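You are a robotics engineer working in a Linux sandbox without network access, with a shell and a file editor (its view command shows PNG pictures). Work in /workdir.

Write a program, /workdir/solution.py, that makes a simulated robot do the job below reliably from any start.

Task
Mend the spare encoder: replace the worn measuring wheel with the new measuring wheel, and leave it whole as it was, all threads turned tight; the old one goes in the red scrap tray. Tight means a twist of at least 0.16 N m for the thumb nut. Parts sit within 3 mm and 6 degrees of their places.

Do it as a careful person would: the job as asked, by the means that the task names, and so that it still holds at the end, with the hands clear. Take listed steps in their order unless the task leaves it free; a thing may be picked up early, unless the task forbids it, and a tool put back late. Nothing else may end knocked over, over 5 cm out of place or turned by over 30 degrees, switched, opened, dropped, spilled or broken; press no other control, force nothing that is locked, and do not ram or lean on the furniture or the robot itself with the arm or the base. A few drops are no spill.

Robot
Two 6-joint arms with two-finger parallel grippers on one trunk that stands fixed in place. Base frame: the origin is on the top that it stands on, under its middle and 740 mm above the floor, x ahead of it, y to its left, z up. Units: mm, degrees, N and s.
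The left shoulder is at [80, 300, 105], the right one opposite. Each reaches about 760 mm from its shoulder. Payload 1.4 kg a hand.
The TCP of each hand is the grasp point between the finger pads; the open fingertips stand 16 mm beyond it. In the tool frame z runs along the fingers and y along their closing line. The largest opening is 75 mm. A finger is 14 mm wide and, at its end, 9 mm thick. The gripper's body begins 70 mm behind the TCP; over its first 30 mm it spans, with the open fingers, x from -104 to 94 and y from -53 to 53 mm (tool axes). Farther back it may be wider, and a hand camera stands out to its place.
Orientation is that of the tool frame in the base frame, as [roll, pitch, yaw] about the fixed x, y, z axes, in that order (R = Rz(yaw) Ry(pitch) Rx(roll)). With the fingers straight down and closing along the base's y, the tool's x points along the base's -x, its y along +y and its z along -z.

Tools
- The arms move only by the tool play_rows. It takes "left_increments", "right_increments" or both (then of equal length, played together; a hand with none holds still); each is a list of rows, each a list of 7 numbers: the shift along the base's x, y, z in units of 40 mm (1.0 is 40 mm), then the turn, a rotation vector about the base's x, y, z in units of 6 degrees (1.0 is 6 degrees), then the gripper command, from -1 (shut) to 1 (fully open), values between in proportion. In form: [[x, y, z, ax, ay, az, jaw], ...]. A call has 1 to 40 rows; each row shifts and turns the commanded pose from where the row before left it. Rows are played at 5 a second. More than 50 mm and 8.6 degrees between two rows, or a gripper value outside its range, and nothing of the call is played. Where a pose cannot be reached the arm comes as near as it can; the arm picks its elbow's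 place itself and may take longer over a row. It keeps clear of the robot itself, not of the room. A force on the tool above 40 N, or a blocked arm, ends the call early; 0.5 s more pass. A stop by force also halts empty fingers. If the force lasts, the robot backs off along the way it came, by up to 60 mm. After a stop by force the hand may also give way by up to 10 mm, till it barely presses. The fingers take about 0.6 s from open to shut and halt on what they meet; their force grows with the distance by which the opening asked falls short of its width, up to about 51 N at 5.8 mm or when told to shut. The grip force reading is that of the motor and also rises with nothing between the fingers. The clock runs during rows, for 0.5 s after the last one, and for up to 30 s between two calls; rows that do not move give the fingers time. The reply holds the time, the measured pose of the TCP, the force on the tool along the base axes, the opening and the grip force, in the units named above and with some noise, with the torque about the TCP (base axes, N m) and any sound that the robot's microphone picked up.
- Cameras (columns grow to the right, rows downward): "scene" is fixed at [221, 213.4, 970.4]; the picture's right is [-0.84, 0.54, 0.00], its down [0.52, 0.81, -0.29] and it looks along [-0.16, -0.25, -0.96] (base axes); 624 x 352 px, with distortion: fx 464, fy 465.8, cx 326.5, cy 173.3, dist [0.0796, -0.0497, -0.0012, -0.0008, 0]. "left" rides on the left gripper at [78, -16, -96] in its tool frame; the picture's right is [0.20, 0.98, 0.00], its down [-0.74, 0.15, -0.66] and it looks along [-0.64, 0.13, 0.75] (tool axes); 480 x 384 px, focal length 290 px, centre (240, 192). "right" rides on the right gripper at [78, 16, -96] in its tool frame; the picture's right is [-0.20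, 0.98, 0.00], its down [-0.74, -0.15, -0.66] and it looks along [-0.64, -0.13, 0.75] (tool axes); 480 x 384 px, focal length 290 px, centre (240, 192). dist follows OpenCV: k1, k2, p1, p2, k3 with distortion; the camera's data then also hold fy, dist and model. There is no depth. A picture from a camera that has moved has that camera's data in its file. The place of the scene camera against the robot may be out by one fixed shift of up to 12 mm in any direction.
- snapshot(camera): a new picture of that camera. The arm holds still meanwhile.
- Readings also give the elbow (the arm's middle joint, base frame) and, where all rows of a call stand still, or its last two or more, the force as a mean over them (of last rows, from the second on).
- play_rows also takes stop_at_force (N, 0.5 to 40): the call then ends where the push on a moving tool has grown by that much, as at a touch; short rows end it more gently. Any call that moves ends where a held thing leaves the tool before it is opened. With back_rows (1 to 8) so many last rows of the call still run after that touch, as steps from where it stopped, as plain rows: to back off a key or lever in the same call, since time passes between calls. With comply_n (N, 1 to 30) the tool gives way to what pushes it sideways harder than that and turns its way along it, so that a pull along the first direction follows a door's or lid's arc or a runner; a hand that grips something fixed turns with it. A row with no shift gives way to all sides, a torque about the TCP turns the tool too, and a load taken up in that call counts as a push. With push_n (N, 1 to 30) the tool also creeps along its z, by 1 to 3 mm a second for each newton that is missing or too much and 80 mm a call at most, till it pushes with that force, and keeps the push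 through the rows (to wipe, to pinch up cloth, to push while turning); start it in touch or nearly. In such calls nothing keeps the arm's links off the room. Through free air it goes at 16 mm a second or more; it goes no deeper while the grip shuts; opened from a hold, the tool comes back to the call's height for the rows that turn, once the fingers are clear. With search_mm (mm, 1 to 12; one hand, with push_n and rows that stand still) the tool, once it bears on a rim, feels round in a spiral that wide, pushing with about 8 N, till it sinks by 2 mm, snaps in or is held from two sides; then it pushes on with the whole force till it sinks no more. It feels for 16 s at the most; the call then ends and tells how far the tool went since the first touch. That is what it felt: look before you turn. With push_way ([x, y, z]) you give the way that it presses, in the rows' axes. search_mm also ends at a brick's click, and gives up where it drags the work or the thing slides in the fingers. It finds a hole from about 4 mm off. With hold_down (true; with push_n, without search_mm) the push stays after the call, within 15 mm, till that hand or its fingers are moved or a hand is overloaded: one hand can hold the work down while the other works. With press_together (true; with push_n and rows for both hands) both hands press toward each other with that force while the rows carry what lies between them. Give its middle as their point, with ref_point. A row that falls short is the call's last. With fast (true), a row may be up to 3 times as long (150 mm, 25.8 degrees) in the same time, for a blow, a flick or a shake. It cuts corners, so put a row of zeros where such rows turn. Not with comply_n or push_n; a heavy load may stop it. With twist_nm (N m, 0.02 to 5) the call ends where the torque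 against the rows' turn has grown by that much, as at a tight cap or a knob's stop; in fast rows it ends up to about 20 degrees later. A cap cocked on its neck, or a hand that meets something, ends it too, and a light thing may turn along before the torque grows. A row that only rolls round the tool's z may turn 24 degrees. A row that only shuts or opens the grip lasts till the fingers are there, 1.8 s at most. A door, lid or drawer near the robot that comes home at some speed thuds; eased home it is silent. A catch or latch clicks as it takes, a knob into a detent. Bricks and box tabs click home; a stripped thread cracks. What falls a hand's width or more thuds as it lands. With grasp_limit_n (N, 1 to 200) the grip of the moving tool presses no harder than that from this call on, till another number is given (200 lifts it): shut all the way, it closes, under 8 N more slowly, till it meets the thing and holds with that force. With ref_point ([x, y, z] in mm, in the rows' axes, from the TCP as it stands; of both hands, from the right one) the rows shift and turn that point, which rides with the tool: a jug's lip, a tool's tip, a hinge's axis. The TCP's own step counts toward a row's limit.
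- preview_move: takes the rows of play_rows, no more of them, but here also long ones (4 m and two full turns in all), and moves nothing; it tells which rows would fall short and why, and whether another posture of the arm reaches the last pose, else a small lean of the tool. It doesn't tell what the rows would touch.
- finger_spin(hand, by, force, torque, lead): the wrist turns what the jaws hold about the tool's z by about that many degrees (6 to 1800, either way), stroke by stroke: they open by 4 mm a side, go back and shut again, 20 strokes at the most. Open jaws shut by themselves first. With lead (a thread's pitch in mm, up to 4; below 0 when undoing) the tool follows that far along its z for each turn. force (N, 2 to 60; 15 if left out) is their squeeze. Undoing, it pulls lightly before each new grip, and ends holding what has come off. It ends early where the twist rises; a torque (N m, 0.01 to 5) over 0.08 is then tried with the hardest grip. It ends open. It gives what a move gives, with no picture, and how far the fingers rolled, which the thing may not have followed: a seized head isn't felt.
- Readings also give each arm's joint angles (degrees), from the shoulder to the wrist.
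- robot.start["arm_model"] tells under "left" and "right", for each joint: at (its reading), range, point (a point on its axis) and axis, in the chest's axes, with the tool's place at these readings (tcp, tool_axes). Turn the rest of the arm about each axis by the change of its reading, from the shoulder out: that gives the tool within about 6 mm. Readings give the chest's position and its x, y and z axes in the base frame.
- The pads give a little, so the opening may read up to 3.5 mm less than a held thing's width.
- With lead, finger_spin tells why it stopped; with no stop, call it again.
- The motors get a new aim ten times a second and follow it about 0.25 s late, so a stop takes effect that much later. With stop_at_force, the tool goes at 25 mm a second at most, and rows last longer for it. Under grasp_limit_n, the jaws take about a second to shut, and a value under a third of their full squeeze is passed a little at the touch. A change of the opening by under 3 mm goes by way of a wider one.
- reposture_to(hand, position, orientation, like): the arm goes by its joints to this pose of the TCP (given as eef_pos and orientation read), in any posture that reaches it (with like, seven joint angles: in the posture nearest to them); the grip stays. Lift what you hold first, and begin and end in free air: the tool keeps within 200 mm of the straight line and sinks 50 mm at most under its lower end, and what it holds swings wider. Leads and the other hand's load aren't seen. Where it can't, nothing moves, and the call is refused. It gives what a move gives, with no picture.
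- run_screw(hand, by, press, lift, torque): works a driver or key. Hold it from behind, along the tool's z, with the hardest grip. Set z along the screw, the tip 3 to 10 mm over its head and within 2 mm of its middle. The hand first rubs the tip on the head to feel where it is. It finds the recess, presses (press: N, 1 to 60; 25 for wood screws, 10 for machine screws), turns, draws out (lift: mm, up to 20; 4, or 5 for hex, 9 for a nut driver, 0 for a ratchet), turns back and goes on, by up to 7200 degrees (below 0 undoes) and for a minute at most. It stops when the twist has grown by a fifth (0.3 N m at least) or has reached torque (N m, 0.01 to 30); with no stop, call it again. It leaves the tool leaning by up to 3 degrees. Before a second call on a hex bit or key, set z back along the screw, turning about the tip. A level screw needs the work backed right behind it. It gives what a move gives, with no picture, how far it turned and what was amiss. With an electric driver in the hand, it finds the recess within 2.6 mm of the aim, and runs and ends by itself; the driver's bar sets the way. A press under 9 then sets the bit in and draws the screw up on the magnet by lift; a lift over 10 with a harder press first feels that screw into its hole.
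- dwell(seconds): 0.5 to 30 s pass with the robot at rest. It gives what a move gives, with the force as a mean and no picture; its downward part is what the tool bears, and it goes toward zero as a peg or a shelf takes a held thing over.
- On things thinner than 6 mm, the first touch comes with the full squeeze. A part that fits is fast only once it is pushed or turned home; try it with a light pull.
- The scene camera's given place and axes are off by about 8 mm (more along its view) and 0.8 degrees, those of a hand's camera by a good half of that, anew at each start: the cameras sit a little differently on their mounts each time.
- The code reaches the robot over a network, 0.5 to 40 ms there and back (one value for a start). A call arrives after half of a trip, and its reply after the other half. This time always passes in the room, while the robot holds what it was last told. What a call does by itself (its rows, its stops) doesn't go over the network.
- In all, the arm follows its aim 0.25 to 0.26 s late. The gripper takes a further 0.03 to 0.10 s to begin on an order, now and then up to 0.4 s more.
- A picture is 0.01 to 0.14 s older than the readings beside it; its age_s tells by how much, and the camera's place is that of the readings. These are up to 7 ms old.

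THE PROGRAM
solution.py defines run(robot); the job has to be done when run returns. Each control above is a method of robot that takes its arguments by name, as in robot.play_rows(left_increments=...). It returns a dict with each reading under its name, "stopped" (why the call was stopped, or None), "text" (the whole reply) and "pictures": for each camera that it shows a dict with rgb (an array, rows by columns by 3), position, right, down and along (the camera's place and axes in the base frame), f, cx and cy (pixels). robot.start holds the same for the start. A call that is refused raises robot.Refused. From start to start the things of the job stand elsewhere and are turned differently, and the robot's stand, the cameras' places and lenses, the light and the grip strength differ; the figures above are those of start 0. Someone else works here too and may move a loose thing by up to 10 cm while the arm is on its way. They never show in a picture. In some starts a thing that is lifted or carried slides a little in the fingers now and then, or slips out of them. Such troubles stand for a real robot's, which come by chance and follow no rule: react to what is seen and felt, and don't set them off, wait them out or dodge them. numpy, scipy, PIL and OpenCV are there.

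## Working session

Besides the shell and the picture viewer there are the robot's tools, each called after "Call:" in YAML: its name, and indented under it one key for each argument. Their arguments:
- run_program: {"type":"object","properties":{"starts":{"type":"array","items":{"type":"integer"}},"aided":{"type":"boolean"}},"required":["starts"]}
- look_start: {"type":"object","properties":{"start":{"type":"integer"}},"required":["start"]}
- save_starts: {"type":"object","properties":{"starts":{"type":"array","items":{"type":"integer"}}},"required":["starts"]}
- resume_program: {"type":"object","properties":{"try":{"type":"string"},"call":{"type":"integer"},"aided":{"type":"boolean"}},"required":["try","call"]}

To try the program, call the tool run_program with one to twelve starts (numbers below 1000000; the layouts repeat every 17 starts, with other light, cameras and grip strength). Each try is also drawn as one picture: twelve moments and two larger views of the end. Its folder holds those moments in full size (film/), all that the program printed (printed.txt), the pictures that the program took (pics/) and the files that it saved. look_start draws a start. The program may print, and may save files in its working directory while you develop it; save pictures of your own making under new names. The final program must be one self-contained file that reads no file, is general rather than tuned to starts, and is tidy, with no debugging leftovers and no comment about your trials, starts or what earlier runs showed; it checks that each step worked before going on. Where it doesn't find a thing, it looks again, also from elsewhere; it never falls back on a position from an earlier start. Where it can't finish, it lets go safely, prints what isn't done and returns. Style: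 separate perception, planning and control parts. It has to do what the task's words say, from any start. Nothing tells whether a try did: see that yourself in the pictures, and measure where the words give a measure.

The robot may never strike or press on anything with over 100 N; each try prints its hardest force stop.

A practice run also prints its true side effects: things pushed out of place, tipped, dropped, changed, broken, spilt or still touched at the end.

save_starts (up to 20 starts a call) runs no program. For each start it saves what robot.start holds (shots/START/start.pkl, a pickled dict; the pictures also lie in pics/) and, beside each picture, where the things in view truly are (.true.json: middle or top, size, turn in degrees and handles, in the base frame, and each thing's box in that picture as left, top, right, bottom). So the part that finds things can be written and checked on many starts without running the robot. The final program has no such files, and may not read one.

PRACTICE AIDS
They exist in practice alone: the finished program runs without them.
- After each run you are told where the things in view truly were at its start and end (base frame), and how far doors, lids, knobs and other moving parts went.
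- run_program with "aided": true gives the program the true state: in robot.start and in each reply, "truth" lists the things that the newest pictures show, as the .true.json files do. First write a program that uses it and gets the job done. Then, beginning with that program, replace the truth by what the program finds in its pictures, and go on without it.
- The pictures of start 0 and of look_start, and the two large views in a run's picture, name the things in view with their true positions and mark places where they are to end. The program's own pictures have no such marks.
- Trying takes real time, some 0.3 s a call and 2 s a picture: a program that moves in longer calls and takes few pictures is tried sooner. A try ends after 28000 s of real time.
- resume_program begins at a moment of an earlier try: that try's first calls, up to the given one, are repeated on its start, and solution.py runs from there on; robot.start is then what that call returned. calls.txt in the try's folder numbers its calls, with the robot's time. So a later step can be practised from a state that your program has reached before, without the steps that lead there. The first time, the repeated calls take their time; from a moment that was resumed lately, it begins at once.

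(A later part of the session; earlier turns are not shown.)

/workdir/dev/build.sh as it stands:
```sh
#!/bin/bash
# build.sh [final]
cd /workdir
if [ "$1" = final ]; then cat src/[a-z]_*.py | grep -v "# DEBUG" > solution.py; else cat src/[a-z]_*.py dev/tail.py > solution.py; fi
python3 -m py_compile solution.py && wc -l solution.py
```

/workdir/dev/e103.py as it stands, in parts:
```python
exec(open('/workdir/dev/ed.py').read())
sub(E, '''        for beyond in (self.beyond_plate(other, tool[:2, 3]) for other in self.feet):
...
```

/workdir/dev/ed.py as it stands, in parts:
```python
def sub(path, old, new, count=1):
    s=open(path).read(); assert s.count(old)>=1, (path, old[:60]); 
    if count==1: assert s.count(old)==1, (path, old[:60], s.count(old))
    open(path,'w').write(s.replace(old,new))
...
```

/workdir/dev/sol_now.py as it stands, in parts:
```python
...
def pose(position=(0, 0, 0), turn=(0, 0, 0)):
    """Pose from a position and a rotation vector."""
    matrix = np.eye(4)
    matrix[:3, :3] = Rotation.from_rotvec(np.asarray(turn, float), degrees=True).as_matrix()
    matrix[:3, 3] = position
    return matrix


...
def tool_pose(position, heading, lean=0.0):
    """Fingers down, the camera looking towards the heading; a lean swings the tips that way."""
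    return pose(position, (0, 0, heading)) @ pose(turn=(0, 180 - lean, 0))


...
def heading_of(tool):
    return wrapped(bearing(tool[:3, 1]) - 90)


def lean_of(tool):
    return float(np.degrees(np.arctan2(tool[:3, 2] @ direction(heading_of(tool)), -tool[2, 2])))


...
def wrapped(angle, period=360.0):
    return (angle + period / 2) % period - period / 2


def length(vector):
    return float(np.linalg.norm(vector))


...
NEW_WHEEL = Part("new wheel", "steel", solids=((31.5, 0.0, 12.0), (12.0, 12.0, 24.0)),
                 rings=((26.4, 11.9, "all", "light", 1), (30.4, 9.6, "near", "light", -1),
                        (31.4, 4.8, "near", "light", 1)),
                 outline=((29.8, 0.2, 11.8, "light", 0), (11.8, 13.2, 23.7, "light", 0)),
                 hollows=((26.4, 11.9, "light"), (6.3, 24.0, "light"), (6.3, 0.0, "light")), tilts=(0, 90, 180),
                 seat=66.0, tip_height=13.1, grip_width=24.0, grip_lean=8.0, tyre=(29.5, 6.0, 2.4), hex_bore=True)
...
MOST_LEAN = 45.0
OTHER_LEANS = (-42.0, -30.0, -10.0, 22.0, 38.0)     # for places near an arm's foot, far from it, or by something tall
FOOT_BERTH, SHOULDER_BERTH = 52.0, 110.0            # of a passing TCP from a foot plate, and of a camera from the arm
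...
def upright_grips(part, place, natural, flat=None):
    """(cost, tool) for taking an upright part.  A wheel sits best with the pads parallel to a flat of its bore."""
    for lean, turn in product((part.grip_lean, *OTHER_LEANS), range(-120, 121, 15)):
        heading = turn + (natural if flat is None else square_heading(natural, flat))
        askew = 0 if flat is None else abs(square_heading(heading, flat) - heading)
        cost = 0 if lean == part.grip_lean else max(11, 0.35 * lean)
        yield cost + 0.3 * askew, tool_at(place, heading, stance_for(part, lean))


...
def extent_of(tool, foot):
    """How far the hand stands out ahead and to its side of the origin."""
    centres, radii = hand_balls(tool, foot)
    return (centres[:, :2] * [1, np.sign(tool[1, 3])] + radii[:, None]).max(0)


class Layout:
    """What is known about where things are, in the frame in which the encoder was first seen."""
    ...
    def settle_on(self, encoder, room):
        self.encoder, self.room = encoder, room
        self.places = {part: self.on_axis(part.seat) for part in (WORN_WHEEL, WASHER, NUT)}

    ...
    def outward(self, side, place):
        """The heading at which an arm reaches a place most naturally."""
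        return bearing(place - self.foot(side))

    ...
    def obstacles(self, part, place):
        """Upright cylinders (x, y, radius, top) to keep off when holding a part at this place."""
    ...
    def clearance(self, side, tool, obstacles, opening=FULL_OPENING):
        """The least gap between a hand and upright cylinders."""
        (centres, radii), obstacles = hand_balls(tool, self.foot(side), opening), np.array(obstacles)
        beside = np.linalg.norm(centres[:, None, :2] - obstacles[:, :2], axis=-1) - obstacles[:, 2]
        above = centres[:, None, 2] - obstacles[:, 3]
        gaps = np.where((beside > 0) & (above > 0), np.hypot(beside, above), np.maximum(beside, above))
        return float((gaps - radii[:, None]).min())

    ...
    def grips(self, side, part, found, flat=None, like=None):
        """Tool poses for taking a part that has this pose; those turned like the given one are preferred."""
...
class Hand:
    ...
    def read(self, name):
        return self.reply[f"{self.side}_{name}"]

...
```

```bash
cd /workdir && sed -n 330,640p src/z_job.py
```

```text
            return self.pull_clear(part)
        for hand in self.hands_for(layout.places[part], wanted):
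            self.use(hand)
            if (found := self.study(part)) is not None:
                hand.asked_opening = opening_for(part.width_when(found))
                if (grip := self.hover(layout.grips(hand.side, part, found), 50)) is not None:
                    return found, grip
        return self.pull_clear(part)

    def take_from_table(self, part, wanted):
        expected, grip = self.reach_for_loose(part, wanted)
        hand, layout = self.hand, self.layout
        layout.failed_grips.append(grip)        # until it has worked
        picture, found = self.sight_on_table(part, expected, 50)
        layout.failed_grips.pop()
        flat = None
        if part.hex_bore and is_upright(found):
            flat = bearing(find_bore(picture, hand.camera, found)[0][:3, 0])
        shift = part.middle(found) - part.middle(expected)
        drift = shift * [1, 1, 0] * (length(shift[:2]) < 12)       # so small a shift is rather the arm's error
        grips = layout.grips(hand.side, part, nudged(found, -drift), flat, grip)[:30]
        grip = self.hover([*(nudged(tool, drift) for tool in grips), nudged(grip, shift)], 40)
        if grip is None:
            self.pull_clear(part)
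        layout.failed_grips.append(grip)
        obstacles = layout.obstacles(part, part.footing(found))
        gap = layout.clearance(hand.side, nudged(grip, -drift), obstacles, hand.opening)
        print("modelled gap", part.name, round(gap, 1))  # DEBUG
        hand.lower(grip, grip[2, 3] + 17, step=12)
        shift = part.middle(self.sight_on_table(part, found, 14)[1]) - part.middle(found)
        grip, found = nudged(grip, shift), nudged(found, shift)
        if gap < 6:
            hand.grip(part.width_when(found) + 9)
        self.lower_round(part, grip, part.lowest(found))
        del layout.places[part]
        layout.laid.discard(part)
        layout.upright.discard(part)
        hand.grasp(part, found @ pose(turn=(0, 0, bearing(hand.tool[:3, 1] @ found[:3, :3]))))
        layout.failed_grips.clear()
        hand.move(nudged(hand.aim, 0.7 * layout.berth(place_of(grip)) + [0, 0, 12]), speed=40)
        hand.rise(grip[2, 3] + 20)
        self.sight_load(hand.look())

    def reach_for_seated(self, part, heading):
        hand, layout = self.hand, self.layout
        hand.asked_opening = opening_for(part.grip_width)
        self.visit_encoder()
        grip = tool_at(layout.places[part], heading, stance_for(part, part.grip_lean))
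        hand.move(raised(grip, layout.safe_height(place_of(grip), FINGER_REACH) - grip[2, 3]))
        hand.lower(grip, grip[2, 3] + 18, step=12)
        self.sight_encoder()
        self.lower_round(part, grip)
        return grip

    def lift_off(self, part):
        hand, layout = self.hand, self.layout
        self.reach_for_seated(part, square_heading(self.natural_heading(), layout.shaft_flat))
        hand.grasp(part, pose(layout.places.pop(part), (0, 0, layout.shaft_flat)))
        self.lift_clear()

    def lift_clear(self):
        hand = self.hand
        if not hand.rise(STUD_TOP + 6 + hand.hang, speed=30):
            raise Retry(f"the {hand.load.name} does not come off the spindle")

    def take(self, part, hand):
        """Get a part into this hand, in the grip that suits the work on the encoder."""
        if self.layout.on_spindle(part):
            self.use(hand)
            return self.unscrew() if part is NUT else self.lift_off(part)
        for _ in range(6):
            self.take_from_table(part, hand)
            if self.hand is hand and self.grip_is_true():
                return None
            self.lay_aside(hand)
        raise Retry(f"the {part.name} does not sit well in the fingers")

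    def grip_is_true(self):
        hand, stance = self.hand, stance_with(self.hand.hold)
        if hand.load is WORN_WHEEL:
            return abs(wrapped(lean_of(stance), 180)) < 25
        askew = difference(stance_for(hand.load, hand.load.grip_lean), stance)
        return length(askew[3:]) < 10 and length(askew[:3]) < 7

    def set_down(self, tool):
        """Lower the load at this pose of the tool until it is borne, and let go; returns the load's pose."""
        hand, part, layout = self.hand, self.hand.load, self.layout
        hand.lower(tool, tool[2, 3] + 20, step=15)
        if not hand.lower(tool, tool[2, 3] - 15, step=5):
            raise Retry(f"nothing bears the {part.name}")
        laid = hand.carried
        print("set down", part.footing(laid), round(tilt_of(laid)))  # DEBUG
        layout.places[part] = part.footing(laid) * [1, 1, 0]
        if tilt_of(laid) < 15:
            layout.upright.add(part)
        hand.ease_off()
        hand.release()
        layout.laid.add(part)
        hand.rise(hand.height + 30)
        return laid

    def lay_aside(self, next_hand):
        """Lay what is held on the table, where that hand can take it."""
        self.set_down(self.hover_with_load(self.layout.parking_place(self.hand.side, next_hand.side), 30))

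    def put_in_tray(self):
        hand, part, layout = self.hand, self.hand.load, self.layout
        for _ in range(5):
            expected = layout.places[TRAY]
            tool = self.hover_with_load(expected + [0, 0, TRAY.floor], 85)
            picture = hand.look()
            self.sight_load(picture)
            self.search(TRAY, (picture, hand.camera))
            if length(layout.places[TRAY] - expected) < 12 and length((place_of(hand.tool) - expected)[:2]) < 40:
                laid = self.set_down(nudged(tool, layout.places[TRAY] - expected))
                way_up = pose(turn=(180 * (tilt_of(laid) > 90), 0, 0))
                at_rest = part.set_on(layout.places[part] + [0, 0, TRAY.floor], way_up)
                picture, _ = self.sight_on_table(part, at_rest, 30)
                return self.search(TRAY, (picture, hand.camera))
        raise Retry("the tray's place stays uncertain")

    # ----- work on the spindle

    def pose_on_axis(self, height, heading):
        """The tool's pose, near this heading, that holds the load upright on the encoder's axis."""
        hand = self.hand
        angle = heading - heading_of(hand.tool) + bearing(hand.carried[:3, 0])
        if hand.load.hex_bore:
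            angle += wrapped(self.layout.shaft_flat - angle, 60)
        return pose(self.layout.on_axis(height), (0, 0, angle)) @ inverse(hand.hold)

    def bring_over_stud(self, heading):
        """Line the load up just above the stud; returns the tool's pose there."""
        hand = self.hand
        self.go(self.pose_on_axis(STUD_TOP + 12 + hand.droop, heading))
        for _ in range(2):
            self.sight_encoder()
            if not self.grip_is_true():
                raise Retry(f"the {hand.load.name} has slid in the fingers")
            line = self.pose_on_axis(STUD_TOP + 5, heading_of(hand.tool))
            hand.lower(line, line[2, 3], step=4)
        print("miss", difference(hand.tool, line))  # DEBUG
        hand.settle(line, 1.2, 1.5)
        return line

    def slide_on(self):
        hand, part = self.hand, self.hand.load
        line, heights = self.bring_over_stud(self.natural_heading()), []
        for _ in range(8):
            hand.lower(line, part.seat + hand.hang - 6, gain=0.5)
            height = hand.carried[2, 3]
            print("gap", round(height - part.seat, 1), difference(hand.tool, line))  # DEBUG
            stalled = sum(earlier < height + 1 for earlier in heights)
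            heights.append(height)
            if stalled > 2 or self.layout.from_axis(place_of(hand.carried)) > 7:
                break
            # A wheel that binds on the shaft is twisted by the fingers, and slides home when they open.
            if height < (max(part.seat + 4.5, SHAFT_TOP - 2) if stalled else part.seat + 1.5):
                return self.let_go_on_spindle(part)
            if stalled and height > STUD_TOP - 5:
                hand.learn_depth(STUD_TOP)
                self.lift_clear()
                line, heights = self.bring_over_stud(self.natural_heading()), []
            elif stalled == 2 and part.hex_bore and height < SHAFT_TOP + 7:
                hand.roll_till_it_sinks()
                line = nudged(line, turn=(0, 0, heading_of(hand.tool) - heading_of(line)), pivot=self.layout.on_axis(0))
            else:
                hand.wiggle(3, 5, 1.5)
        raise Retry(f"the {part.name} does not go down the spindle")

    def let_go_on_spindle(self, part):
        if self.hand.load:
            self.hand.release()
        self.withdraw()
        self.layout.places.pop(part, None)
        self.visit_encoder(part)
        if not self.layout.seated(part):
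            raise Retry(f"the {part.name} does not sit in its place")

    def unscrew(self):
        hand = self.hand
        grip = self.reach_for_seated(NUT, self.natural_heading() - STROKE / 2)
        hand.grip(SHUT)
        lead = difference(grip, hand.aim)
        del self.layout.places[NUT]
        for _ in range(MOST_STROKES):
            hand.move(*hand.turning(STROKE))
            if hand.comes_up():
                hand.load, hand.hold = NUT, inverse(stance_for(NUT, NUT.grip_lean))
                return self.lift_clear()
            grip = raised(grip, PITCH * STROKE / 360)
            lead = hand.regrip(grip, lead, opening_for(NUT.grip_width))
        raise Retry("the thumb nut does not come off")

    def start_thread(self, heading):
        """Press the nut on the stud and turn it until a light pull no longer lifts it."""
        hand = self.hand
        for _ in range(4):
            line = self.bring_over_stud(heading)
            hand.lower(line, NUT.seat + hand.hang, step=3, gain=0.4)
            print("nut at", place_of(hand.carried) - self.layout.on_axis(0))  # DEBUG
            hand.move(*hand.turning(-STROKE))
            print("nut at", place_of(hand.carried) - self.layout.on_axis(0))  # DEBUG
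            hand.relax()
            if not hand.comes_up():
                hand.load = None
                return
            self.lift_clear()
        raise Retry("the thumb nut does not take the thread")

    def screw_on(self):
        hand, heading = self.hand, self.natural_heading() + STROKE / 2
        self.start_thread(heading)
        stance = stance_for(NUT, NUT.grip_lean)
        grip, lead = tool_at(self.layout.on_axis(THREAD_START), heading, stance), np.zeros(6)
        for _ in range(MOST_STROKES):
            lead = hand.regrip(grip, lead, opening_for(NUT.grip_width))
            if hand.move(*hand.turning(-STROKE), twist_nm=SNUG_TWIST):
                hand.regrip(nudged(grip, turn=(0, 0, -40)), lead, opening_for(NUT.grip_width))
                before = heading_of(hand.tool)  # DEBUG
                hitch = hand.move(*hand.turning(-70, 2), twist_nm=FINAL_TWIST)
                print("final", _, hitch, before - heading_of(hand.tool))  # DEBUG
                if hitch and "torque" in hitch:
                    return self.let_go_on_spindle(NUT)
            grip = raised(grip, -min(PITCH * STROKE / 360, grip[2, 3] - NUT.seat - stance[2, 3]))
        raise Retry("the thumb nut does not come tight")

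    # ----- the steps, each of which can begin from wherever its part is

    def take_off(self, part):
        if self.layout.from_axis(self.layout.places[part]) < 80:
            self.take(part, self.fitter)
            self.lay_aside(self.fitter)

    def scrap(self, part):
        """A part that has fallen into the tray is set down in it properly, if it can be got hold of."""
        if not self.layout.in_tray(part) or (part not in self.layout.laid and self.attempt < 5):
            self.take(part, self.hands_for(self.layout.places[TRAY])[0])
            self.put_in_tray()
        if not self.layout.in_tray(part):
            raise Retry(f"the {part.name} is not in the tray")

    def fit(self, part):
        """A part that has caught on the spindle is taken off, since it can be gripped truly only on the table."""
        if not self.layout.seated(part):
            self.take_off(part)
            self.take(part, self.fitter)
            self.slide_on()

    def fasten(self, part):
        self.take(part, self.fitter)
        self.screw_on()

    def free_hand(self):
        self.withdraw()
        if self.hand.load:
            self.lay_aside(self.fitter)

    def persist(self, step, part):
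        for self.attempt in range(TRIES):
            try:
                if self.attempt:
                    self.free_hand()
                    self.go_to_rest()
                if part not in self.layout.places:
                    self.locate(part)
                return step(part)
            except Retry as reason:
                print(f"Setback: {reason}.")
                if self.attempt:
                    self.layout.upright.discard(part)
        raise Trouble(f"it failed {TRIES} times")

    def put_down_here(self):
        hand = self.hand
        if hand.load:
            self.set_down(raised(hand.tool, -hand.load.lowest(hand.carried)))

    def clear_off(self):
        """Leave the hands empty and away from the work, as far as that can be done."""
        for action in (self.free_hand, self.go_to_rest, self.put_down_here, self.go_to_rest):
            try:
                action()
            except (Retry, Trouble, self.robot.Refused) as reason:
                print(f"The {self.hand.side} hand could not be cleared: {reason}.")


def run(robot):
    job = Job(robot)
    steps = [("take off", job.take_off, NUT), ("take off", job.take_off, WASHER), ("scrap", job.scrap, WORN_WHEEL),
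             ("fit", job.fit, NEW_WHEEL), ("refit", job.fit, WASHER), ("tighten", job.fasten, NUT)]
    try:
        job.survey()
        while steps:
            job.persist(*steps[0][1:])
            steps.pop(0)
    except Exception as reason:     # whatever went wrong, the hands must still let go and clear off
        print(f"Stopped: {reason}.  Not done:", "; ".join(f"{verb} the {part.name}" for verb, _, part in steps))
    job.clear_off()
    if not steps:
        print("Done: the new wheel is on, the thumb nut is tight and the worn wheel is in the tray.")
```

```bash
cd /workdir && cat dev/t103.py; ls runs | tail -5; cat dev/ed.py; cat dev/tail.py
```

```text
import sys, pickle; sys.path.insert(0, 'dev')
from sol_now import *
np.set_printoptions(precision=1, suppress=True, linewidth=170)
feet = {'left': np.array([60., 300, 0]), 'right': np.array([60., -300, 0])}
lay = Layout(feet, extent_of(tool_pose((305, 296, 127), 0), feet['left']))
lay.settle_on(pose((130, 30, 0)), None); lay.places = {}
print('       ', ''.join(f'{t:6d}' for t in range(-105, 106, 10)))
for place in [(32, 167), (122, 191), (45, 153), (25, 147), (14, 150), (101, 147), (165, 234)]:
    place = np.array([*place, 0.]); nat = lay.outward('left', place); obs = lay.obstacles(NEW_WHEEL, place)
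    print(place[:2], 'd', round(length(place - feet['left'])))
    for lean, o in ((8, obs), (8, [r for r in obs if r[2] != 14]), (-10, obs), (-30, obs)):
        row = ''
        for turn in range(-105, 106, 10):
            tool = tool_at(place, nat + turn, stance_for(NEW_WHEEL, lean))
            row += f'{lay.clearance("left", tool, o, 40):5.0f}' + ('*' if lay.overreach('left', tool).any() else ' ')
        print(f'   {lean:4d}', row)
069_start415
069_start431
069_start432
069_start434
069_start449
def sub(path, old, new, count=1):
    s=open(path).read(); assert s.count(old)>=1, (path, old[:60]); 
    if count==1: assert s.count(old)==1, (path, old[:60], s.count(old))
    open(path,'w').write(s.replace(old,new))
def cut(path, a, b, new):
    s=open(path).read(); i=s.index(a); k=s.index(b,i); open(path,'w').write(s[:i]+new+s[k:])
A,B,C,D,E,F,Z=['/workdir/src/'+n+'.py' for n in ('a_geometry','b_edges','c_models','d_table','e_planning','f_control','z_job')]


# ---------------- development only ----------------
import pickle as _pickle, time as _time
np.set_printoptions(precision=1, suppress=True, linewidth=170)
class _Rec:
    def __init__(s, robot):
        s.r = robot; s.start = robot.start; s.log = [('start', {}, robot.start)]; s.Refused = robot.Refused; s.out = open('trace.txt', 'w')
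    def __getattr__(s, n):
        f = getattr(s.r, n)
        def g(**k):
            import sys
            o = f(**k); s.log.append((n, k, o)); names = []; fr = sys._getframe(1)
            while fr and fr.f_code.co_name != 'run': names.append(fr.f_code.co_name); fr = fr.f_back
            line = f"{len(s.log)-1} {'<'.join(x for x in names if x not in ('play', 'move', '_job'))[:48]} "
            if 'left_eef_pos' in o:
                h = 'right' if 'right_increments' in k or k.get('hand') == 'right' else 'left'
                rows = k.get(h + '_increments'); d = np.sum(rows, 0)[:6] * [40, 40, 40, 6, 6, 6] if rows else ''
                line += f"t{o['t']} {h[0]} d{d} p{o[h+'_eef_pos']} o{o[h+'_orientation']} F{o[h+'_wrist_force']} Mz{o[h+'_moment'][2]} w{o[h+'_grip_width']} g{o[h+'_grasp_force']} "
                line += ' | '.join(l for l in o['text'].split('\n') if not l.startswith(('left_', 'right_', 'chest', 't:', 'left joints', 'right joints')))
            elif n == 'snapshot':
                t = o.get('truth') or []; t = t['things'] if isinstance(t, dict) else t
                line += k['camera'] + ' ' + '; '.join(f"{x['name'][:5]} {[int(v) for v in x['centre']]} y{x['yaw']:.0f} t{x['tilt']}" for x in t if 'centre' in x and 'tray' not in x['name'])
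            else: line += o['text'][:200]
            print(line, file=s.out, flush=True)
            return o
        return g
_job = run
def run(robot):
    import builtins
    rec = _Rec(robot); t0 = _time.time(); plain = builtins.print
    def both(*a, **k):
        if 'file' in k or str(a[0])[0].isupper(): plain(*a, **k)
        if 'file' not in k: plain('##', *a, file=rec.out, flush=True)
    globals()['print'] = both
    try: _job(rec)
    finally:
        _pickle.dump(rec.log, open('log.pkl', 'wb')); print('real time', round(_time.time() - t0))
```

```bash
cd /workdir && cat src/f_control.py
```

```text
# =====================================================================================
# Control: one hand, moved in the true frame
# =====================================================================================

ROW_SHIFT, ROW_TURN, MOST_ROWS = 40.0, 6.0, 40
MOST_LEAD = np.array([10, 10, 20, 4, 4, 4])
TOUCH_LEAD = 6.0            # the arm presses with about 1 N for each mm by which the command leads
DRAG_FORCE = 6.0
SHOULDER_HEIGHT = 105.0
BACKLASH = 10.0             # lead that friction may swallow where the way reverses


def between(start, end, shift_step, turn_step):
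    """Evenly spaced poses after start, up to end."""
    change = difference(start, end)
    count = max(1, int(np.ceil(max(length(change[:3]) / shift_step, length(change[3:]) / turn_step))))
    return [nudged(start, change[:3] * k / count, change[3:] * k / count) for k in range(1, count + 1)]


class Hand:
    """An arm with its gripper and camera."""

    def __init__(self, robot, side):
        self.robot, self.side, self.reply = robot, side, robot.start
        self.foot = np.array(robot.start["arm_model"][side]["point"][0], float) * [1, 1, 0]
        self.rest = self.command = self.reading
        self.asked_opening = FULL_OPENING
        self.mount = designed_mount(side)
        self.error, self.error_bearing = np.zeros(6), 0.0       # how far the tool truly lies from its reading
        self.lag = None                                         # how far it trails the command on its way down
        self.droop = 8.0                                        # and on its way up
        self.trail = []                                         # the routes by which it came from its rest
        self.load, self.hold = None, None                       # the part held, and its pose in the tool frame

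    def read(self, name):
        return self.reply[f"{self.side}_{name}"]

    @property
    def reading(self):
        turn = Rotation.from_euler("xyz", self.read("orientation"), degrees=True).as_rotvec(degrees=True)
        return pose(self.read("eef_pos"), turn)

    @property
    def opening(self):
        return self.read("grip_width")

    @property
    def tool(self):
        return self._corrected(self.reading, 1)

    @property
    def height(self):
        return self.tool[2, 3]

    @property
    def camera(self):
        return self.tool @ self.mount

    @property
    def aim(self):
        """The commanded pose in the true frame."""
        return self._corrected(self.command, 1)

    @property
    def carried(self):
        """The pose of the part held."""
        return self.tool @ self.hold

    @property
    def hang(self):
        """How far the fingertips or their load reach below the TCP."""
        return max(FINGER_REACH, self.height - self.load.lowest(self.carried) if self.load else 0)

    def _corrected(self, tool, sign):
        """The error added or taken off; its tilt swings round with the arm."""
        read_place = place_of(tool) - (self.error[:3] if sign < 0 else 0)
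        swing = pose(turn=(0, 0, bearing(read_place - self.foot) - self.error_bearing))
        return nudged(tool, sign * self.error[:3], sign * carry(swing, self.error[3:]))

    def learn(self, true_tool):
        self.error = difference(self.reading, true_tool)
        self.error_bearing = bearing(place_of(self.reading) - self.foot)

    def learn_depth(self, felt_height):
        """A touch tells the load's height, and with that its place along the camera's line of sight."""
        sight, surprise = place_of(self.carried) - place_of(self.camera), felt_height - self.carried[2, 3]
        self.hold = inverse(self.tool) @ nudged(self.carried, 0.7 * surprise * sight / sight[2])

    def look(self, with_fingers=False):
        picture = Picture(self.robot.snapshot(camera=self.side)["pictures"][self.side])
        if not with_fingers:
            cover_fingers(picture, self.mount, self.opening)
        return picture

    def _rows(self, steps):
        rows, last = [], self.command
        for target, opening in steps:
            command = self._corrected(target, -1)
            change = difference(last, command) / ([ROW_SHIFT] * 3 + [ROW_TURN] * 3)
            rows.append([*change.round(6).tolist(), float(np.clip(2 * opening / FULL_OPENING - 1, -1, 1))])
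            last = command
        return {f"{self.side}_increments": rows}, last

    def play(self, steps, **options):
        """Play (true pose, opening) rows; returns why the call was cut short, or None."""
        for first in range(0, len(steps), MOST_ROWS):
            batch = steps[first:first + MOST_ROWS]
            rows, self.command = self._rows(batch)
            self.asked_opening = batch[-1][1]
            self.reply = self.robot.play_rows(**rows, **options)
            hitch = self.reply["stopped"] or ("out of reach" if "out of reach" in self.reply["text"] else None)
            if hitch:
                self.command = self.reading
            if self.load and self.opening < self.load.grip_width - 9:
                part, self.load = self.load, None
                raise Retry(f"the {part.name} slipped out of the fingers")
            if hitch:
                return hitch
        return None

    def _steps(self, targets, speed, opening=None):
        steps, last = [], self.aim
        for target in targets:
            steps += between(last, target, speed / 5, 8.0)
            last = target
        return [(step, self.asked_opening if opening is None else opening) for step in steps]

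    def preview(self, *targets):
        """Through how many of these poses the arm would get, and whether any posture of it reaches the last."""
        rows, _ = self._rows([(target, self.asked_opening) for target in targets])
        verdict = self.robot.preview_move(**rows)["text"]
        shortfall = re.search(r"short.*?row (\d+)", verdict, re.DOTALL)
        return int(shortfall[1]) - 1 if shortfall else len(targets), "no clear posture" not in verdict

    def reaches(self, *targets):
        return self.preview(*targets)[0] == len(targets)

    def move(self, *targets, speed=120.0, **options):
        return self.play(self._steps(targets, speed), **options)

    def travel(self, route):
        self.lag = None
        self.trail.append(route)
        return self.move(*route, speed=150)

    def grip(self, opening, **options):
        return self.play([(self.aim, opening)] * 2, **options)

    def grasp(self, part, place):
        """Shut on a part that has this pose."""
        self.grip(SHUT)
        if not -6 < self.opening - part.width_when(place) < 2.5:
            self.grip(opening_for(max(part.width_when(place), self.opening)))
            raise Retry(f"the fingers missed the {part.name}")
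        self.load, self.hold = part, inverse(self.tool) @ place
        self.hold[1, 3] = 0.0

    def release(self):
        self.relax()
        self.load = None
        self.grip(opening_for(self.opening + 2))

    def _steer(self, target, shift, gain):
        """Move the command by a shift and by a share of what the tool misses the target by."""
        lead = difference(target, self.aim) + gain * difference(self.tool, target)
        lead = np.clip(lead, -MOST_LEAD, MOST_LEAD)
        lead[2] = self.aim[2, 3] + shift - target[2, 3]
        return self.move(nudged(target, lead[:3], lead[3:]))

    def settle(self, target, within=0.8, degrees=0.8, tries=5):
        """Lead the command on until friction has let the tool come to the target."""
        for _ in range(tries):
            miss = difference(self.tool, target)
            if length(miss[:2]) < within and abs(miss[2]) < 2 * within and length(miss[3:]) < degrees:
                return
            self._steer(target, 0.8 * miss[2], 0.8)

    def lower(self, line, height, step=4.0, gain=0.7):
        """Go down to a height along the vertical through a pose; tells whether something stopped the tool."""
        moving = False
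        if self.lag is None:
            self.lag = self.height - self.aim[2, 3] + BACKLASH
        while self.height > height + 0.5:
            if self.surplus > TOUCH_LEAD:
                return True
            before, drop = self.height, min(step, self.height - height)
            drop = drop if moving else max(drop, 2.0)
            if self._steer(line, -drop, gain if self.surplus < 2 else 0):
                return True
            moving = before - self.height > 0.7 * drop
            if moving:
                self.lag = self.height - self.aim[2, 3]
        return False

    @property
    def surplus(self):
        """How much farther the command has gone down than the tool has followed it."""
        return self.height - self.aim[2, 3] - (self.lag or 0)

    def relax(self):
        """Take the command back so far that the tool bears on nothing."""
        if self.surplus > 0:
            self.move(raised(self.aim, self.surplus + 1))

    def ease_off(self):
        """Lift the tool just clear of what it bears on, since fingers that scrape the table jolt the arm."""
        if self.surplus > 1.5:
            clear = self.height + 1.2
            self.relax()
            for _ in range(8):
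                if self.height > clear:
                    break
                self.move(raised(self.aim, 1.5))

    def rise(self, height, speed=50.0):
        """Go straight up to at least this height; tells whether the tool got there."""
        self.lag = None
        while self.height < height and self.aim[2, 3] - self.height < 20:
            goal = max(height + self.droop, self.aim[2, 3] + height - self.height) + 1
            if self.move(raised(self.aim, goal - self.aim[2, 3]), speed=speed):
                break
        return self.height > height - 3

    def wiggle(self, shift, roll, tilt):
        """Circle, roll and rock the load while it bears on something, to let it find its way."""
        centre, pivot = self.aim, place_of(self.aim @ self.hold)
        poses = [nudged(centre, size * shift * direction(60.0 * k),
                        size * tilt * direction(-45.0 * k) + [0, 0, size * roll * np.sin(k * np.pi / 6)], pivot)
                 for k, size in enumerate(np.interp(np.arange(25), (0, 3, 20, 24), (0, 1, 1, 0)))]
        self.play([(step, self.asked_opening) for step in poses])

    def drag(self, way, distance):
        """Bear lightly on what the fingertips touch and draw it along; returns how far it came."""
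        def gone():
            return (carry(self.tool, (0, 0, FINGER_REACH)) - start) * [1, 1, 0]

        start = carry(self.tool, (0, 0, FINGER_REACH))
        for _ in range(12):
            lift, ahead = np.clip(0.5 * (self.read("wrist_force")[2] - DRAG_FORCE), -2, 4), nudged(self.aim, 12 * way)
            if gone() @ way > distance or not self.reaches(ahead, raised(ahead, 30)):
                break
            if self.move(nudged(self.aim, 6 * way + [0, 0, lift])):
                break
        self.move(nudged(self.aim, min(0, difference(self.aim, self.tool)[:3] @ way) * way))
        return gone()

    def sidestep(self):
        """Leave a spot from which the robot allows no way straight up."""
        for angle in range(0, 360, 45):
            beside = nudged(self.aim, 12 * direction(angle) + [0, 0, 8])
            if self.reaches(beside, raised(beside, 30)):
                self.move(beside, raised(beside, 30), speed=40)
                return

    def roll_till_it_sinks(self):
        """Turn a hexagonal bore that bears on its shaft until the two match."""
        start = self.height
        for _ in range(16):
            self.move(*self.turning(4))
            if start - self.height > 2:
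                return

    def turning(self, angle, rate=8.0):
        """Poses that turn the command about the upright axis of what is held, following the thread."""
        centre = place_of(self.aim) + (place_of(self.carried) - place_of(self.tool) if self.load else 0)
        count = int(np.ceil(abs(angle) / rate))
        return [nudged(self.aim, (0, 0, PITCH * turn / 360), (0, 0, turn), centre)
                for turn in np.linspace(0, angle, count + 1)[1:]]

    def regrip(self, target, lead, opening):
        """Open, roll back to the target and shut again; returns a better lead for the next time."""
        self.load = None
        self.play([(self.aim, opening)] + self._steps([nudged(target, lead[:3], lead[3:])], 120, opening))
        lead = np.clip(lead + 0.6 * difference(self.tool, target), -MOST_LEAD, MOST_LEAD)
        self.settle(target, 2.0, 2.5, tries=2)
        self.grip(SHUT)
        return lead

    def comes_up(self):
        """Pull lightly on what is held; tells whether it followed."""
        start, before = self.aim, self.height
        self.move(raised(start, 14), speed=25)
        print("rise", round(self.height - before, 1))  # DEBUG
        if self.height - before > 4:
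            return True
        self.move(start)
        return False

    def outlines(self):
        """Point sets whose hulls hold the gripper and the arm's links."""
        cube, ball = np.array(list(product((-1, 1), repeat=3))), cylinder_points(1, -0.7, 0.7)
        shoulder, elbow = np.array([self.foot + [0, 0, SHOULDER_HEIGHT], self.read("elbow")]) + self.error[:3]
        wrist = carry(self.tool, (-45, 0, -240))
        return [carry(self.tool, cube * (140, 75, 130) + (10, 0, -110)),
                np.vstack([shoulder + 45 * ball, elbow + 60 * ball]), np.vstack([elbow + 60 * ball, wrist + 60 * ball])]
```

```bash
cd /workdir && dev/build.sh final && cp solution.py dev/sol_now.py && cat > dev/t104.py <<'E'
import sys, pickle; sys.path.insert(0, 'dev')
from sol_now import *
import sol_now
np.set_printoptions(precision=1, suppress=True, linewidth=170)
feet = {'left': np.array([60., 300, 0]), 'right': np.array([60., -300, 0])}
lay = Layout(feet, extent_of(tool_pose((305, 296, 127), 0), feet['left']))
lay.settle_on(pose((130, 30, 0)), None); lay.places = {}
for place in [(32, 167), (30,170), (34,164), (122, 191), (124, 278), (45, 153), (25, 147), (14, 150), (101, 147), (165, 234)]:
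    place = np.array([*place, 0.]); nat = lay.outward('left', place); obs = lay.obstacles(NEW_WHEEL, place)
    print(place[:2], 'd', round(length(place - feet['left'])))
    for flat in (None, 0, 20, 40):
        g = lay.grips('left', NEW_WHEEL, pose(place), flat)
        print('   ', flat, ' | '.join(f'{wrapped(heading_of(t)-nat):.0f} {lean_of(t):.0f} g{lay.clearance("left", t, obs, 40):.0f}' for t in g[:9]))
E
python3 dev/t104.py; grep -h "hover\|modelled\|Setback" runs/069_start449/trace.txt | head -30; grep -n "point" -m1 start0/pics/*.json; python3 - <<'E'
import pickle
s=pickle.load(open('/workdir/shots/7/start.pkl','rb'))
print(s['arm_model']['left']['point'])
E
```

```text
2050 solution.py
[ 32. 167.] d 136
    None -45 -42 g11 | -45 -30 g11 | -45 -10 g10 | -45 8 g-1 | 45 8 g-4 | 45 -10 g6 | -60 -42 g6 | -60 -30 g5 | -60 -10 g5
    0 -48 -42 g10 | -48 -30 g9 | -48 -10 g9 | -48 8 g-3 | 72 8 g-7 | -108 8 g-7 | -33 -42 g4 | 42 8 g-3 | 57 8 g-6
    20 -43 -42 g12 | -43 -30 g11 | -43 8 g-1 | 47 -10 g9 | -43 -10 g7 | -88 8 g-7 | 47 8 g-4 | 92 8 g-7 | -103 8 g-5
    40 52 -10 g6 | -38 -42 g14 | 52 8 g-6 | -68 8 g-7 | -53 -42 g8 | -53 -30 g8 | -53 -10 g7 | -68 -42 g3 | -68 -30 g3
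[ 30. 170.] d 133
    None -45 -42 g10 | -45 -30 g9 | -45 8 g-2 | -45 -10 g8 | 45 8 g-6 | -30 -42 g3 | 45 -10 g4 | 60 8 g-7 | -60 8 g-7
    0 -47 -42 g9 | -47 -30 g8 | -47 8 g-3 | -47 -10 g8 | -32 -42 g8 | 73 8 g-7 | -107 8 g-7 | 58 8 g-7 | -62 8 g-7
    20 -42 -42 g11 | -42 -30 g10 | -42 8 g-4 | -87 8 g-7 | 93 8 g-7 | -42 -10 g5 | 48 -10 g5 | 48 8 g-7 | -72 8 g-7
    40 -37 -42 g13 | 53 8 g-7 | -37 -30 g12 | -67 8 g-7 | 53 -10 g3 | -52 -42 g7 | -52 -30 g7 | -52 -10 g6 | -67 -42 g2
[ 34. 164.] d 138
    None -45 -42 g13 | -45 -30 g12 | -45 8 g-1 | 45 8 g-2 | 45 -10 g8 | -60 -42 g8 | -60 -30 g7 | -60 -10 g7 | 60 8 g-5
    0 -49 -42 g11 | -49 -30 g11 | -49 -10 g10 | -49 8 g-3 | 71 8 g-7 | -109 8 g-6 | 56 8 g-4 | -109 38 g7 | 56 -10 g6
    20 -44 -42 g13 | -44 -30 g13 | -44 8 g-0 | 46 -10 g9 | 46 8 g-2 | -89 8 g-5 | 91 8 g-7 | -89 -42 g3 | -89 -30 g2
    40 51 -10 g9 | 51 8 g-3 | -54 -42 g9 | -54 -30 g9 | -69 -42 g5 | -69 -30 g5 | -54 -10 g9 | -69 8 g-7 | -39 -42 g11
[122. 191.] d 125
    None 15 -30 g23 | 30 -42 g28 | 30 -30 g25 | 45 -42 g25 | 45 -30 g25 | 60 -42 g20 | 60 -30 g19 | 60 8 g8 | 60 -10 g15
    0 30 -42 g29 | 30 -30 g25 | 15 -30 g23 | 45 -42 g25 | 45 -30 g25 | 60 -42 g19 | 60 -30 g19 | 60 8 g8 | 75 -42 g13
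    20 50 -42 g23 | 50 -30 g23 | 35 -42 g29 | 35 -30 g25 | 50 8 g3 | 20 -30 g25 | 65 -42 g17 | 65 -30 g17 | 65 -10 g16
    40 10 -30 g18 | 55 8 g11 | 25 -42 g20 | 25 -30 g25 | 55 -42 g21 | 55 -30 g21 | 70 -42 g15 | 70 -30 g15 | 70 -10 g14
[124. 278.] d 68
    None 0 -42 g-0 | 15 -42 g-3 | -15 -42 g-3 | 30 -42 g-7 | -30 -42 g-7 | -45 -42 g-13
    0 -11 -42 g-3 | 4 -42 g-1 | -26 -42 g-6 | 19 -42 g-4 | 34 -42 g-9 | -41 -42 g-11
    20 9 -42 g-2 | -6 -42 g-2 | 24 -42 g-6 | -21 -42 g-5 | -36 -42 g-9
    40 29 -42 g-7 | 14 -42 g-3 | -16 -42 g-4 | -31 -42 g-7 | -1 -42 g-1 | -46 -42 g-13
[ 45. 153.] d 148
    None 45 -10 g21 | 45 8 g8 | -60 -42 g17 | -60 -30 g17 | -45 8 g4 | 60 8 g3 | -75 -42 g15 | -75 -30 g15 | 60 -10 g14
    0 -54 -42 g18 | 51 -10 g19 | -54 8 g3 | 66 8 g2 | 51 8 g6 | 66 -10 g11 | -69 -42 g15 | -54 -30 g10 | -69 -30 g15
    20 -94 8 g4 | 41 -10 g17 | 41 8 g5 | 86 8 g2 | -49 8 g4 | 101 8 g4 | -79 -42 g14 | 71 8 g2 | -79 8 g2
    40 46 -10 g21 | 46 8 g7 | -74 -42 g15 | -74 -30 g15 | -74 8 g2 | -59 -42 g17 | -59 -30 g17 | 106 8 g3 | 61 8 g3
[ 25. 147.] d 157
    None -90 8 g12 | 105 8 g12 | -45 -30 g21 | 90 8 g11 | -45 -42 g19 | -60 -42 g26 | -60 -30 g26 | -60 -10 g23 | -105 8 g11
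    0 -47 -42 g22 | -47 -30 g25 | -107 8 g11 | -92 8 g13 | 73 -10 g17 | 88 8 g10 | -62 -42 g26 | -62 -30 g25 | -62 -10 g22
    20 93 8 g12 | -87 8 g11 | -87 -42 g21 | -87 -30 g19 | -102 8 g12 | -72 8 g9 | -72 -42 g23 | -72 -30 g23 | 93 22 g16
    40 -67 -42 g24 | -67 -30 g24 | -67 -10 g20 | 98 8 g14 | -67 8 g7 | -52 -42 g29 | -52 -30 g28 | -82 8 g10 | -82 -42 g22
[ 14. 150.] d 157
    None -60 8 g13 | -105 8 g14 | -45 -42 g33 | -45 -30 g33 | -45 -10 g20 | -90 8 g11 | -60 -42 g28 | -60 -30 g28 | -60 -10 g27
    0 -103 8 g14 | -43 -42 g30 | -43 -30 g31 | -58 8 g13 | -43 8 g7 | -43 -10 g17 | -58 -42 g29 | -58 -30 g29 | -58 -10 g28
    20 97 8 g11 | -83 8 g9 | -83 -42 g23 | -83 -30 g22 | -98 8 g13 | -68 8 g11 | -38 -42 g23 | -38 -30 g25 | 97 38 g20
    40 -63 8 g12 | -63 -42 g27 | -63 -30 g27 | -63 -10 g25 | -108 8 g12 | -48 -42 g32 | -48 -30 g32 | -48 -10 g24 | 102 8 g12
[101. 147.] d 158
    None 45 8 g20 | -45 8 g18 | 60 8 g13 | -60 8 g13 | -90 8 g13 | 105 8 g14 | 90 8 g13 | -105 8 g13 | -75 8 g11
    0 45 8 g20 | 105 8 g14 | -45 8 g18 | -75 8 g11 | 45 -10 g30 | 60 8 g13 | -60 8 g13 | -90 8 g13 | 90 8 g13
    20 -55 8 g14 | 50 8 g17 | 65 8 g12 | -40 8 g12 | 65 -42 g21 | 65 -30 g27 | 65 -10 g24 | -100 8 g14 | -70 8 g11
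    40 -95 8 g15 | -50 8 g16 | 85 8 g11 | 100 8 g15 | 40 8 g12 | 85 -42 g23 | 85 -30 g23 | -35 8 g5 | 55 8 g15
[165. 234.] d 124
    None 60 8 g18 | -60 8 g18 | 75 8 g16 | -75 8 g16 | 0 -30 g28 | -15 -30 g25 | 15 -30 g25 | 15 -42 g52 | -15 -42 g45
    0 62 8 g21 | -58 8 g15 | -73 8 g17 | 2 -30 g28 | 77 8 g16 | 2 -42 g51 | -58 -30 g24 | 62 -42 g37 | 62 -30 g25
    20 67 8 g20 | 82 8 g14 | 22 -42 g50 | 22 -30 g24 | -38 -30 g23 | -68 8 g19 | -98 8 g10 | -83 8 g14 | 82 -10 g24
    40 -63 8 g21 | -78 8 g15 | -18 -42 g41 | -18 -30 g25 | 42 -42 g43 | 42 -30 g23 | 57 8 g13 | 72 8 g17 | 102 8 g9
9 preview<route<hover<reach_for_loose<take_from_ta left hand would fall short: row 13, 14, 15, 16, 17, 18, 19 (row 13: the arm would meet the robot's body; short by 10.0 mm and 7.0 degrees; no clear posture reaches the last pose from here; it does wit
10 preview<route<hover<reach_for_loose<take_from_ta left hand would fall short: row 13, 15, 16, 17, 18 (row 13: the arm would meet the robot's body; short by 26.0 mm and 19.0 degrees; no clear posture reaches the last pose from here; it does with the t
11 preview<route<hover<reach_for_loose<take_from_ta every row is in reach
## hover left [ 51.2 155.7  29.9] heading -45 lean 8 rank 2
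12 travel<travel<hover<reach_for_loose<take_from_ta t25.4 l d[-98.1 133.5 -78.7   4.6  -4.8 -71.4] p[26.5, 148.0, 88.5] o[175.6, 9.5, 31.6] F[-0.5, -1.4, 0.7] Mz-0.04 w40.1 g0.2 
14 preview<route<hover<take_from_table<take<grab<pe every row is in reach
## hover left [ 42.4 153.2  29.2] heading -51 lean -10 rank 0
15 travel<travel<hover<take_from_table<take<grab<pe t27.6 l d[ -8.8  -2.6 -10.7   7.8 -16.7  -7.7] p[15.2, 144.4, 75.7] o[175.5, -8.2, 23.4] F[0.1, -4.7, -0.1] Mz-0.07 w40.1 g0.0 
## modelled gap new wheel 11.4
27 preview<route<hover<hover_with_load<lay_aside<ta every row is in reach
## hover left [226.7 137.2  29.8] heading 0 lean -10 rank 0
28 travel<travel<hover<hover_with_load<lay_aside<ta t41.5 l d[191.   -8.3   2.7  -2.9   2.9 110.1] p[201.1, 129.6, 69.6] o[178.0, -5.4, 132.7] F[-0.6, -0.2, 1.7] Mz-0.06 w20.7 g52.3 
45 preview<route<hover<reach_for_loose<take_from_ta every row is in reach
## hover left [225.3 138.   29.9] heading 0 lean 8 rank 0
46 travel<travel<hover<reach_for_loose<take_from_ta t56.4 l d[  0.   -0.5  16.7 -13.5 -12.9  -0.9] p[201.2, 130.3, 87.8] o[178.4, 11.7, 133.0] F[2.2, -1.7, 1.5] Mz0.04 w39.6 g0.0 
48 preview<route<hover<take_from_table<take<grab<pe every row is in reach
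## hover left [225.  140.1  26.3] heading 0 lean 8 rank 0
49 travel<travel<hover<take_from_table<take<grab<pe t58.1 l d[ -0.3   2.1 -13.6  -0.    0.    0.8] p[199.1, 134.0, 75.6] o[178.4, 11.9, 133.3] F[2.0, -5.1, 1.8] Mz0.08 w39.6 g0.1 
## modelled gap new wheel 33.3
61 preview<route<hover<hover_with_load<lay_aside every row is in reach
## hover left [224.8 139.4  30.2] heading 0 lean 8 rank 0
62 travel<travel<hover<hover_with_load<lay_aside t67.9 l d[-1.6 -1.2  5.  -0.8  0.1 -0.9] p[199.1, 133.3, 70.5] o[178.5, 12.5, 133.0] F[0.5, -1.1, 1.2] Mz0.05 w20.6 g52.8 
78 preview<route<hover<reach_for_loose<take_from_ta left hand would fall short: row 4, 5, 6 (row 4: joint 4 at its end (1 is at the shoulder); short by 3.0 mm and 6.0 degrees; another posture of the arm reaches the last pose)
79 preview<route<hover<reach_for_loose<take_from_ta left hand would fall short: row 4, 5, 6 (row 4: joint 4 at its end (1 is at the shoulder); short by 3.0 mm and 5.0 degrees; another posture of the arm reaches the last pose)
80 preview<route<hover<reach_for_loose<take_from_ta left hand would fall short: row 4, 5, 6 (row 4: joint 4 at its end (1 is at the shoulder); short by 3.0 mm and 6.0 degrees; another posture of the arm reaches the last pose)
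81 preview<route<hover<reach_for_loose<take_from_ta left hand would fall short: row 5, 6 (row 5: joint 4 at its end (1 is at the shoulder); short by 4.0 mm and 3.0 degrees; another posture of the arm reaches the last pose)
82 preview<route<hover<reach_for_loose<take_from_ta left hand would fall short: row 4, 5, 6 (row 4: joint 4 at its end (1 is at the shoulder); short by 6.0 mm and 14.0 degrees; another posture of the arm reaches the last pose)
83 preview<route<hover<reach_for_loose<take_from_ta left hand would fall short: row 4, 5, 6 (row 4: joint 4 at its end (1 is at the shoulder); short by 8.0 mm and 14.0 degrees; another posture of the arm reaches the last pose)
84 preview<route<hover<reach_for_loose<take_from_ta left hand would fall short: row 5, 6 (row 5: joint 4 at its end (1 is at the shoulder); short by 4.0 mm and 3.0 degrees; another posture of the arm reaches the last pose)
85 preview<route<hover<reach_for_loose<take_from_ta left hand would fall short: row 1, 2, 3, 4, 5, 6 (row 1: joint 4 at its end (1 is at the shoulder); short by 2.0 mm and 9.0 degrees; another posture of the arm reaches the last pose)
[[60.0, 300.0, -40.9], [80.0, 299.8, 0.0], [80.0, 299.8, 0.0], [100.2, 299.6, 263.3], [352.3, 296.9, 255.2], [391.4, 296.5, 181.0], [351.7, 296.7, 145.9]]
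```

```bash
cd /workdir && python3 - <<'E'
exec(open('/workdir/dev/ed.py').read())
sub(E,"OTHER_LEANS = (-42.0, -30.0, -10.0, 22.0, 38.0)     # for places near an arm's foot, far from it, or by something tall",
"OTHER_LEANS = {-42: 32, -30: 19, -10: 11, 22: 11, 38: 13}   # for awkward places, each with what it costs")
sub(E,"cost = 0 if lean == part.grip_lean else max(11, 0.35 * lean)","cost = 0 if lean == part.grip_lean else OTHER_LEANS[lean]")
E
dev/build.sh final && cp solution.py dev/sol_now.py && python3 dev/t104.py && dev/build.sh
```

```text
2050 solution.py
[ 32. 167.] d 136
    None -45 -10 g10 | -45 8 g-1 | 45 8 g-4 | 45 -10 g6 | -60 -10 g5 | 60 8 g-7 | -60 8 g-7 | -75 8 g-7 | 75 8 g-7
    0 -48 -10 g9 | -48 8 g-3 | 72 8 g-7 | -48 -30 g9 | -108 8 g-7 | 42 8 g-3 | 57 8 g-6 | -108 38 g4 | -63 8 g-7
    20 -43 8 g-1 | 47 -10 g9 | -43 -10 g7 | -88 8 g-7 | 47 8 g-4 | 92 8 g-7 | -43 -30 g11 | -103 8 g-5 | -73 8 g-7
    40 52 -10 g6 | 52 8 g-6 | -68 8 g-7 | -53 -10 g7 | -53 8 g-6 | -68 -10 g1 | 67 8 g-7 | 97 8 g-6 | -83 8 g-7
[ 30. 170.] d 133
    None -45 8 g-2 | -45 -10 g8 | 45 8 g-6 | 45 -10 g4 | 60 8 g-7 | -60 8 g-7 | -75 8 g-7 | 75 8 g-7 | -60 -10 g3
    0 -47 8 g-3 | -47 -10 g8 | 73 8 g-7 | -107 8 g-7 | -47 -30 g8 | 58 8 g-7 | -62 8 g-7 | 88 8 g-7 | -92 8 g-7
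    20 -42 8 g-4 | -87 8 g-7 | 93 8 g-7 | -42 -10 g5 | 48 -10 g5 | 48 8 g-7 | -72 8 g-7 | 78 8 g-7 | -42 -30 g10
    40 53 8 g-7 | -67 8 g-7 | 53 -10 g3 | -52 -10 g6 | -52 8 g-6 | -67 -10 g1 | 68 8 g-7 | 98 8 g-6 | -82 8 g-7
[ 34. 164.] d 138
    None -45 8 g-1 | 45 8 g-2 | 45 -10 g8 | -60 -10 g7 | 60 8 g-5 | -45 -30 g12 | -45 -10 g4 | 105 8 g-4 | -90 8 g-5
    0 -49 -10 g10 | -49 8 g-3 | 71 8 g-7 | -49 -30 g11 | -109 8 g-6 | 56 8 g-4 | -109 38 g7 | 56 -10 g6 | 41 8 g-2
    20 -44 8 g-0 | 46 -10 g9 | 46 8 g-2 | -89 8 g-5 | 91 8 g-7 | -44 -30 g13 | -104 8 g-4 | -44 -10 g3 | -74 8 g-7
    40 51 -10 g9 | 51 8 g-3 | -54 -10 g9 | -69 8 g-7 | -54 8 g-5 | 66 8 g-5 | -69 -10 g1 | -84 8 g-5 | 96 8 g-5
[122. 191.] d 125
    None 60 8 g8 | 60 -10 g15 | 15 -30 g23 | 30 -30 g25 | 45 -30 g25 | 75 -10 g13 | 60 -30 g19 | 75 8 g1 | -105 38 g13
    0 30 -30 g25 | 60 8 g8 | 15 -30 g23 | 45 -30 g25 | 75 -10 g12 | 75 8 g0 | 60 -10 g15 | 90 -10 g6 | -105 38 g13
    20 50 8 g3 | 50 -30 g23 | 65 -10 g16 | 65 8 g5 | 35 -30 g25 | -70 8 g-4 | 50 -10 g5 | 20 -30 g25 | 65 -30 g17
    40 55 8 g11 | 70 -10 g14 | 70 8 g3 | 10 -30 g18 | -110 38 g14 | 25 -30 g25 | 55 -30 g21 | 70 -30 g15 | 55 -10 g10
[124. 278.] d 68
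    None 0 -42 g-0 | 15 -42 g-3 | -15 -42 g-3 | 30 -42 g-7 | -30 -42 g-7 | -45 -42 g-13
    0 -11 -42 g-3 | 4 -42 g-1 | -26 -42 g-6 | 19 -42 g-4 | 34 -42 g-9 | -41 -42 g-11
    20 9 -42 g-2 | -6 -42 g-2 | 24 -42 g-6 | -21 -42 g-5 | -36 -42 g-9
    40 29 -42 g-7 | 14 -42 g-3 | -16 -42 g-4 | -31 -42 g-7 | -1 -42 g-1 | -46 -42 g-13
[ 45. 153.] d 148
    None 45 -10 g21 | 45 8 g8 | -45 8 g4 | 60 8 g3 | 60 -10 g14 | -60 8 g2 | -90 8 g3 | 75 8 g2 | -75 8 g2
    0 51 -10 g19 | -54 8 g3 | 66 8 g2 | 51 8 g6 | 66 -10 g11 | -39 8 g2 | -69 8 g3 | 81 8 g3 | -99 8 g4
    20 -94 8 g4 | 41 -10 g17 | 41 8 g5 | 86 8 g2 | -49 8 g4 | 101 8 g4 | 71 8 g2 | -79 8 g2 | -34 8 g-5
    40 46 -10 g21 | 46 8 g7 | -74 8 g2 | 106 8 g3 | 61 8 g3 | -59 8 g2 | 61 -10 g13 | -89 8 g3 | 106 38 g12
[ 25. 147.] d 157
    None -90 8 g12 | 105 8 g12 | 90 8 g11 | -60 -10 g23 | -105 8 g11 | -75 8 g9 | 75 8 g6 | 75 -10 g17 | -60 8 g5
    0 -107 8 g11 | -92 8 g13 | 73 -10 g17 | 88 8 g10 | -62 -10 g22 | 73 8 g5 | 103 8 g13 | -47 -30 g25 | -62 8 g6
    20 93 8 g12 | -87 8 g11 | -102 8 g12 | -72 8 g9 | 93 22 g16 | 93 38 g17 | 78 8 g7 | -72 -10 g17 | -87 22 g13
    40 -67 -10 g20 | 98 8 g14 | -67 8 g7 | -82 8 g10 | -97 8 g14 | 68 -10 g19 | -67 -30 g24 | 98 38 g19 | 83 8 g9
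[ 14. 150.] d 157
    None -60 8 g13 | -105 8 g14 | -45 -10 g20 | -90 8 g11 | -60 -10 g27 | -75 8 g9 | -45 8 g8 | 105 8 g11 | -75 -10 g19
    0 -103 8 g14 | -58 8 g13 | -43 8 g7 | -43 -10 g17 | -58 -10 g28 | -88 8 g10 | 77 8 g4 | 92 8 g9 | 77 -10 g14
    20 97 8 g11 | -83 8 g9 | -98 8 g13 | -68 8 g11 | 97 38 g20 | -68 -10 g23 | -83 -10 g15 | 97 22 g15 | -53 8 g11
    40 -63 8 g12 | -63 -10 g25 | -108 8 g12 | -48 -10 g24 | 102 8 g12 | -48 8 g9 | -78 8 g9 | -78 -10 g17 | -63 -30 g27
[101. 147.] d 158
    None 45 8 g20 | -45 8 g18 | 60 8 g13 | -60 8 g13 | -90 8 g13 | 105 8 g14 | 90 8 g13 | -105 8 g13 | -75 8 g11
    0 45 8 g20 | 105 8 g14 | -45 8 g18 | -75 8 g11 | 45 -10 g30 | 60 8 g13 | -60 8 g13 | -90 8 g13 | 90 8 g13
    20 -55 8 g14 | 50 8 g17 | 65 8 g12 | -40 8 g12 | 65 -10 g24 | -100 8 g14 | -70 8 g11 | 80 8 g11 | 50 -10 g29
    40 -95 8 g15 | -50 8 g16 | 85 8 g11 | 100 8 g15 | 40 8 g12 | -35 8 g5 | 55 8 g15 | 70 8 g11 | 40 -10 g22
[165. 234.] d 124
    None 60 8 g18 | -60 8 g18 | 75 8 g16 | -75 8 g16 | -90 8 g12 | 90 8 g12 | 75 -10 g26 | 90 -10 g20 | -105 8 g9
    0 62 8 g21 | -58 8 g15 | -73 8 g17 | 77 8 g16 | 62 -10 g16 | 2 -30 g28 | 77 -10 g26 | -73 -10 g20 | -103 8 g9
    20 67 8 g20 | 82 8 g14 | -68 8 g19 | -98 8 g10 | -83 8 g14 | 82 -10 g24 | 67 -10 g21 | 97 8 g10 | 22 -30 g24
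    40 -63 8 g21 | -78 8 g15 | 57 8 g13 | 72 8 g17 | 102 8 g9 | 87 8 g12 | -93 8 g11 | -78 -10 g16 | 87 -10 g22
2112 solution.py
```

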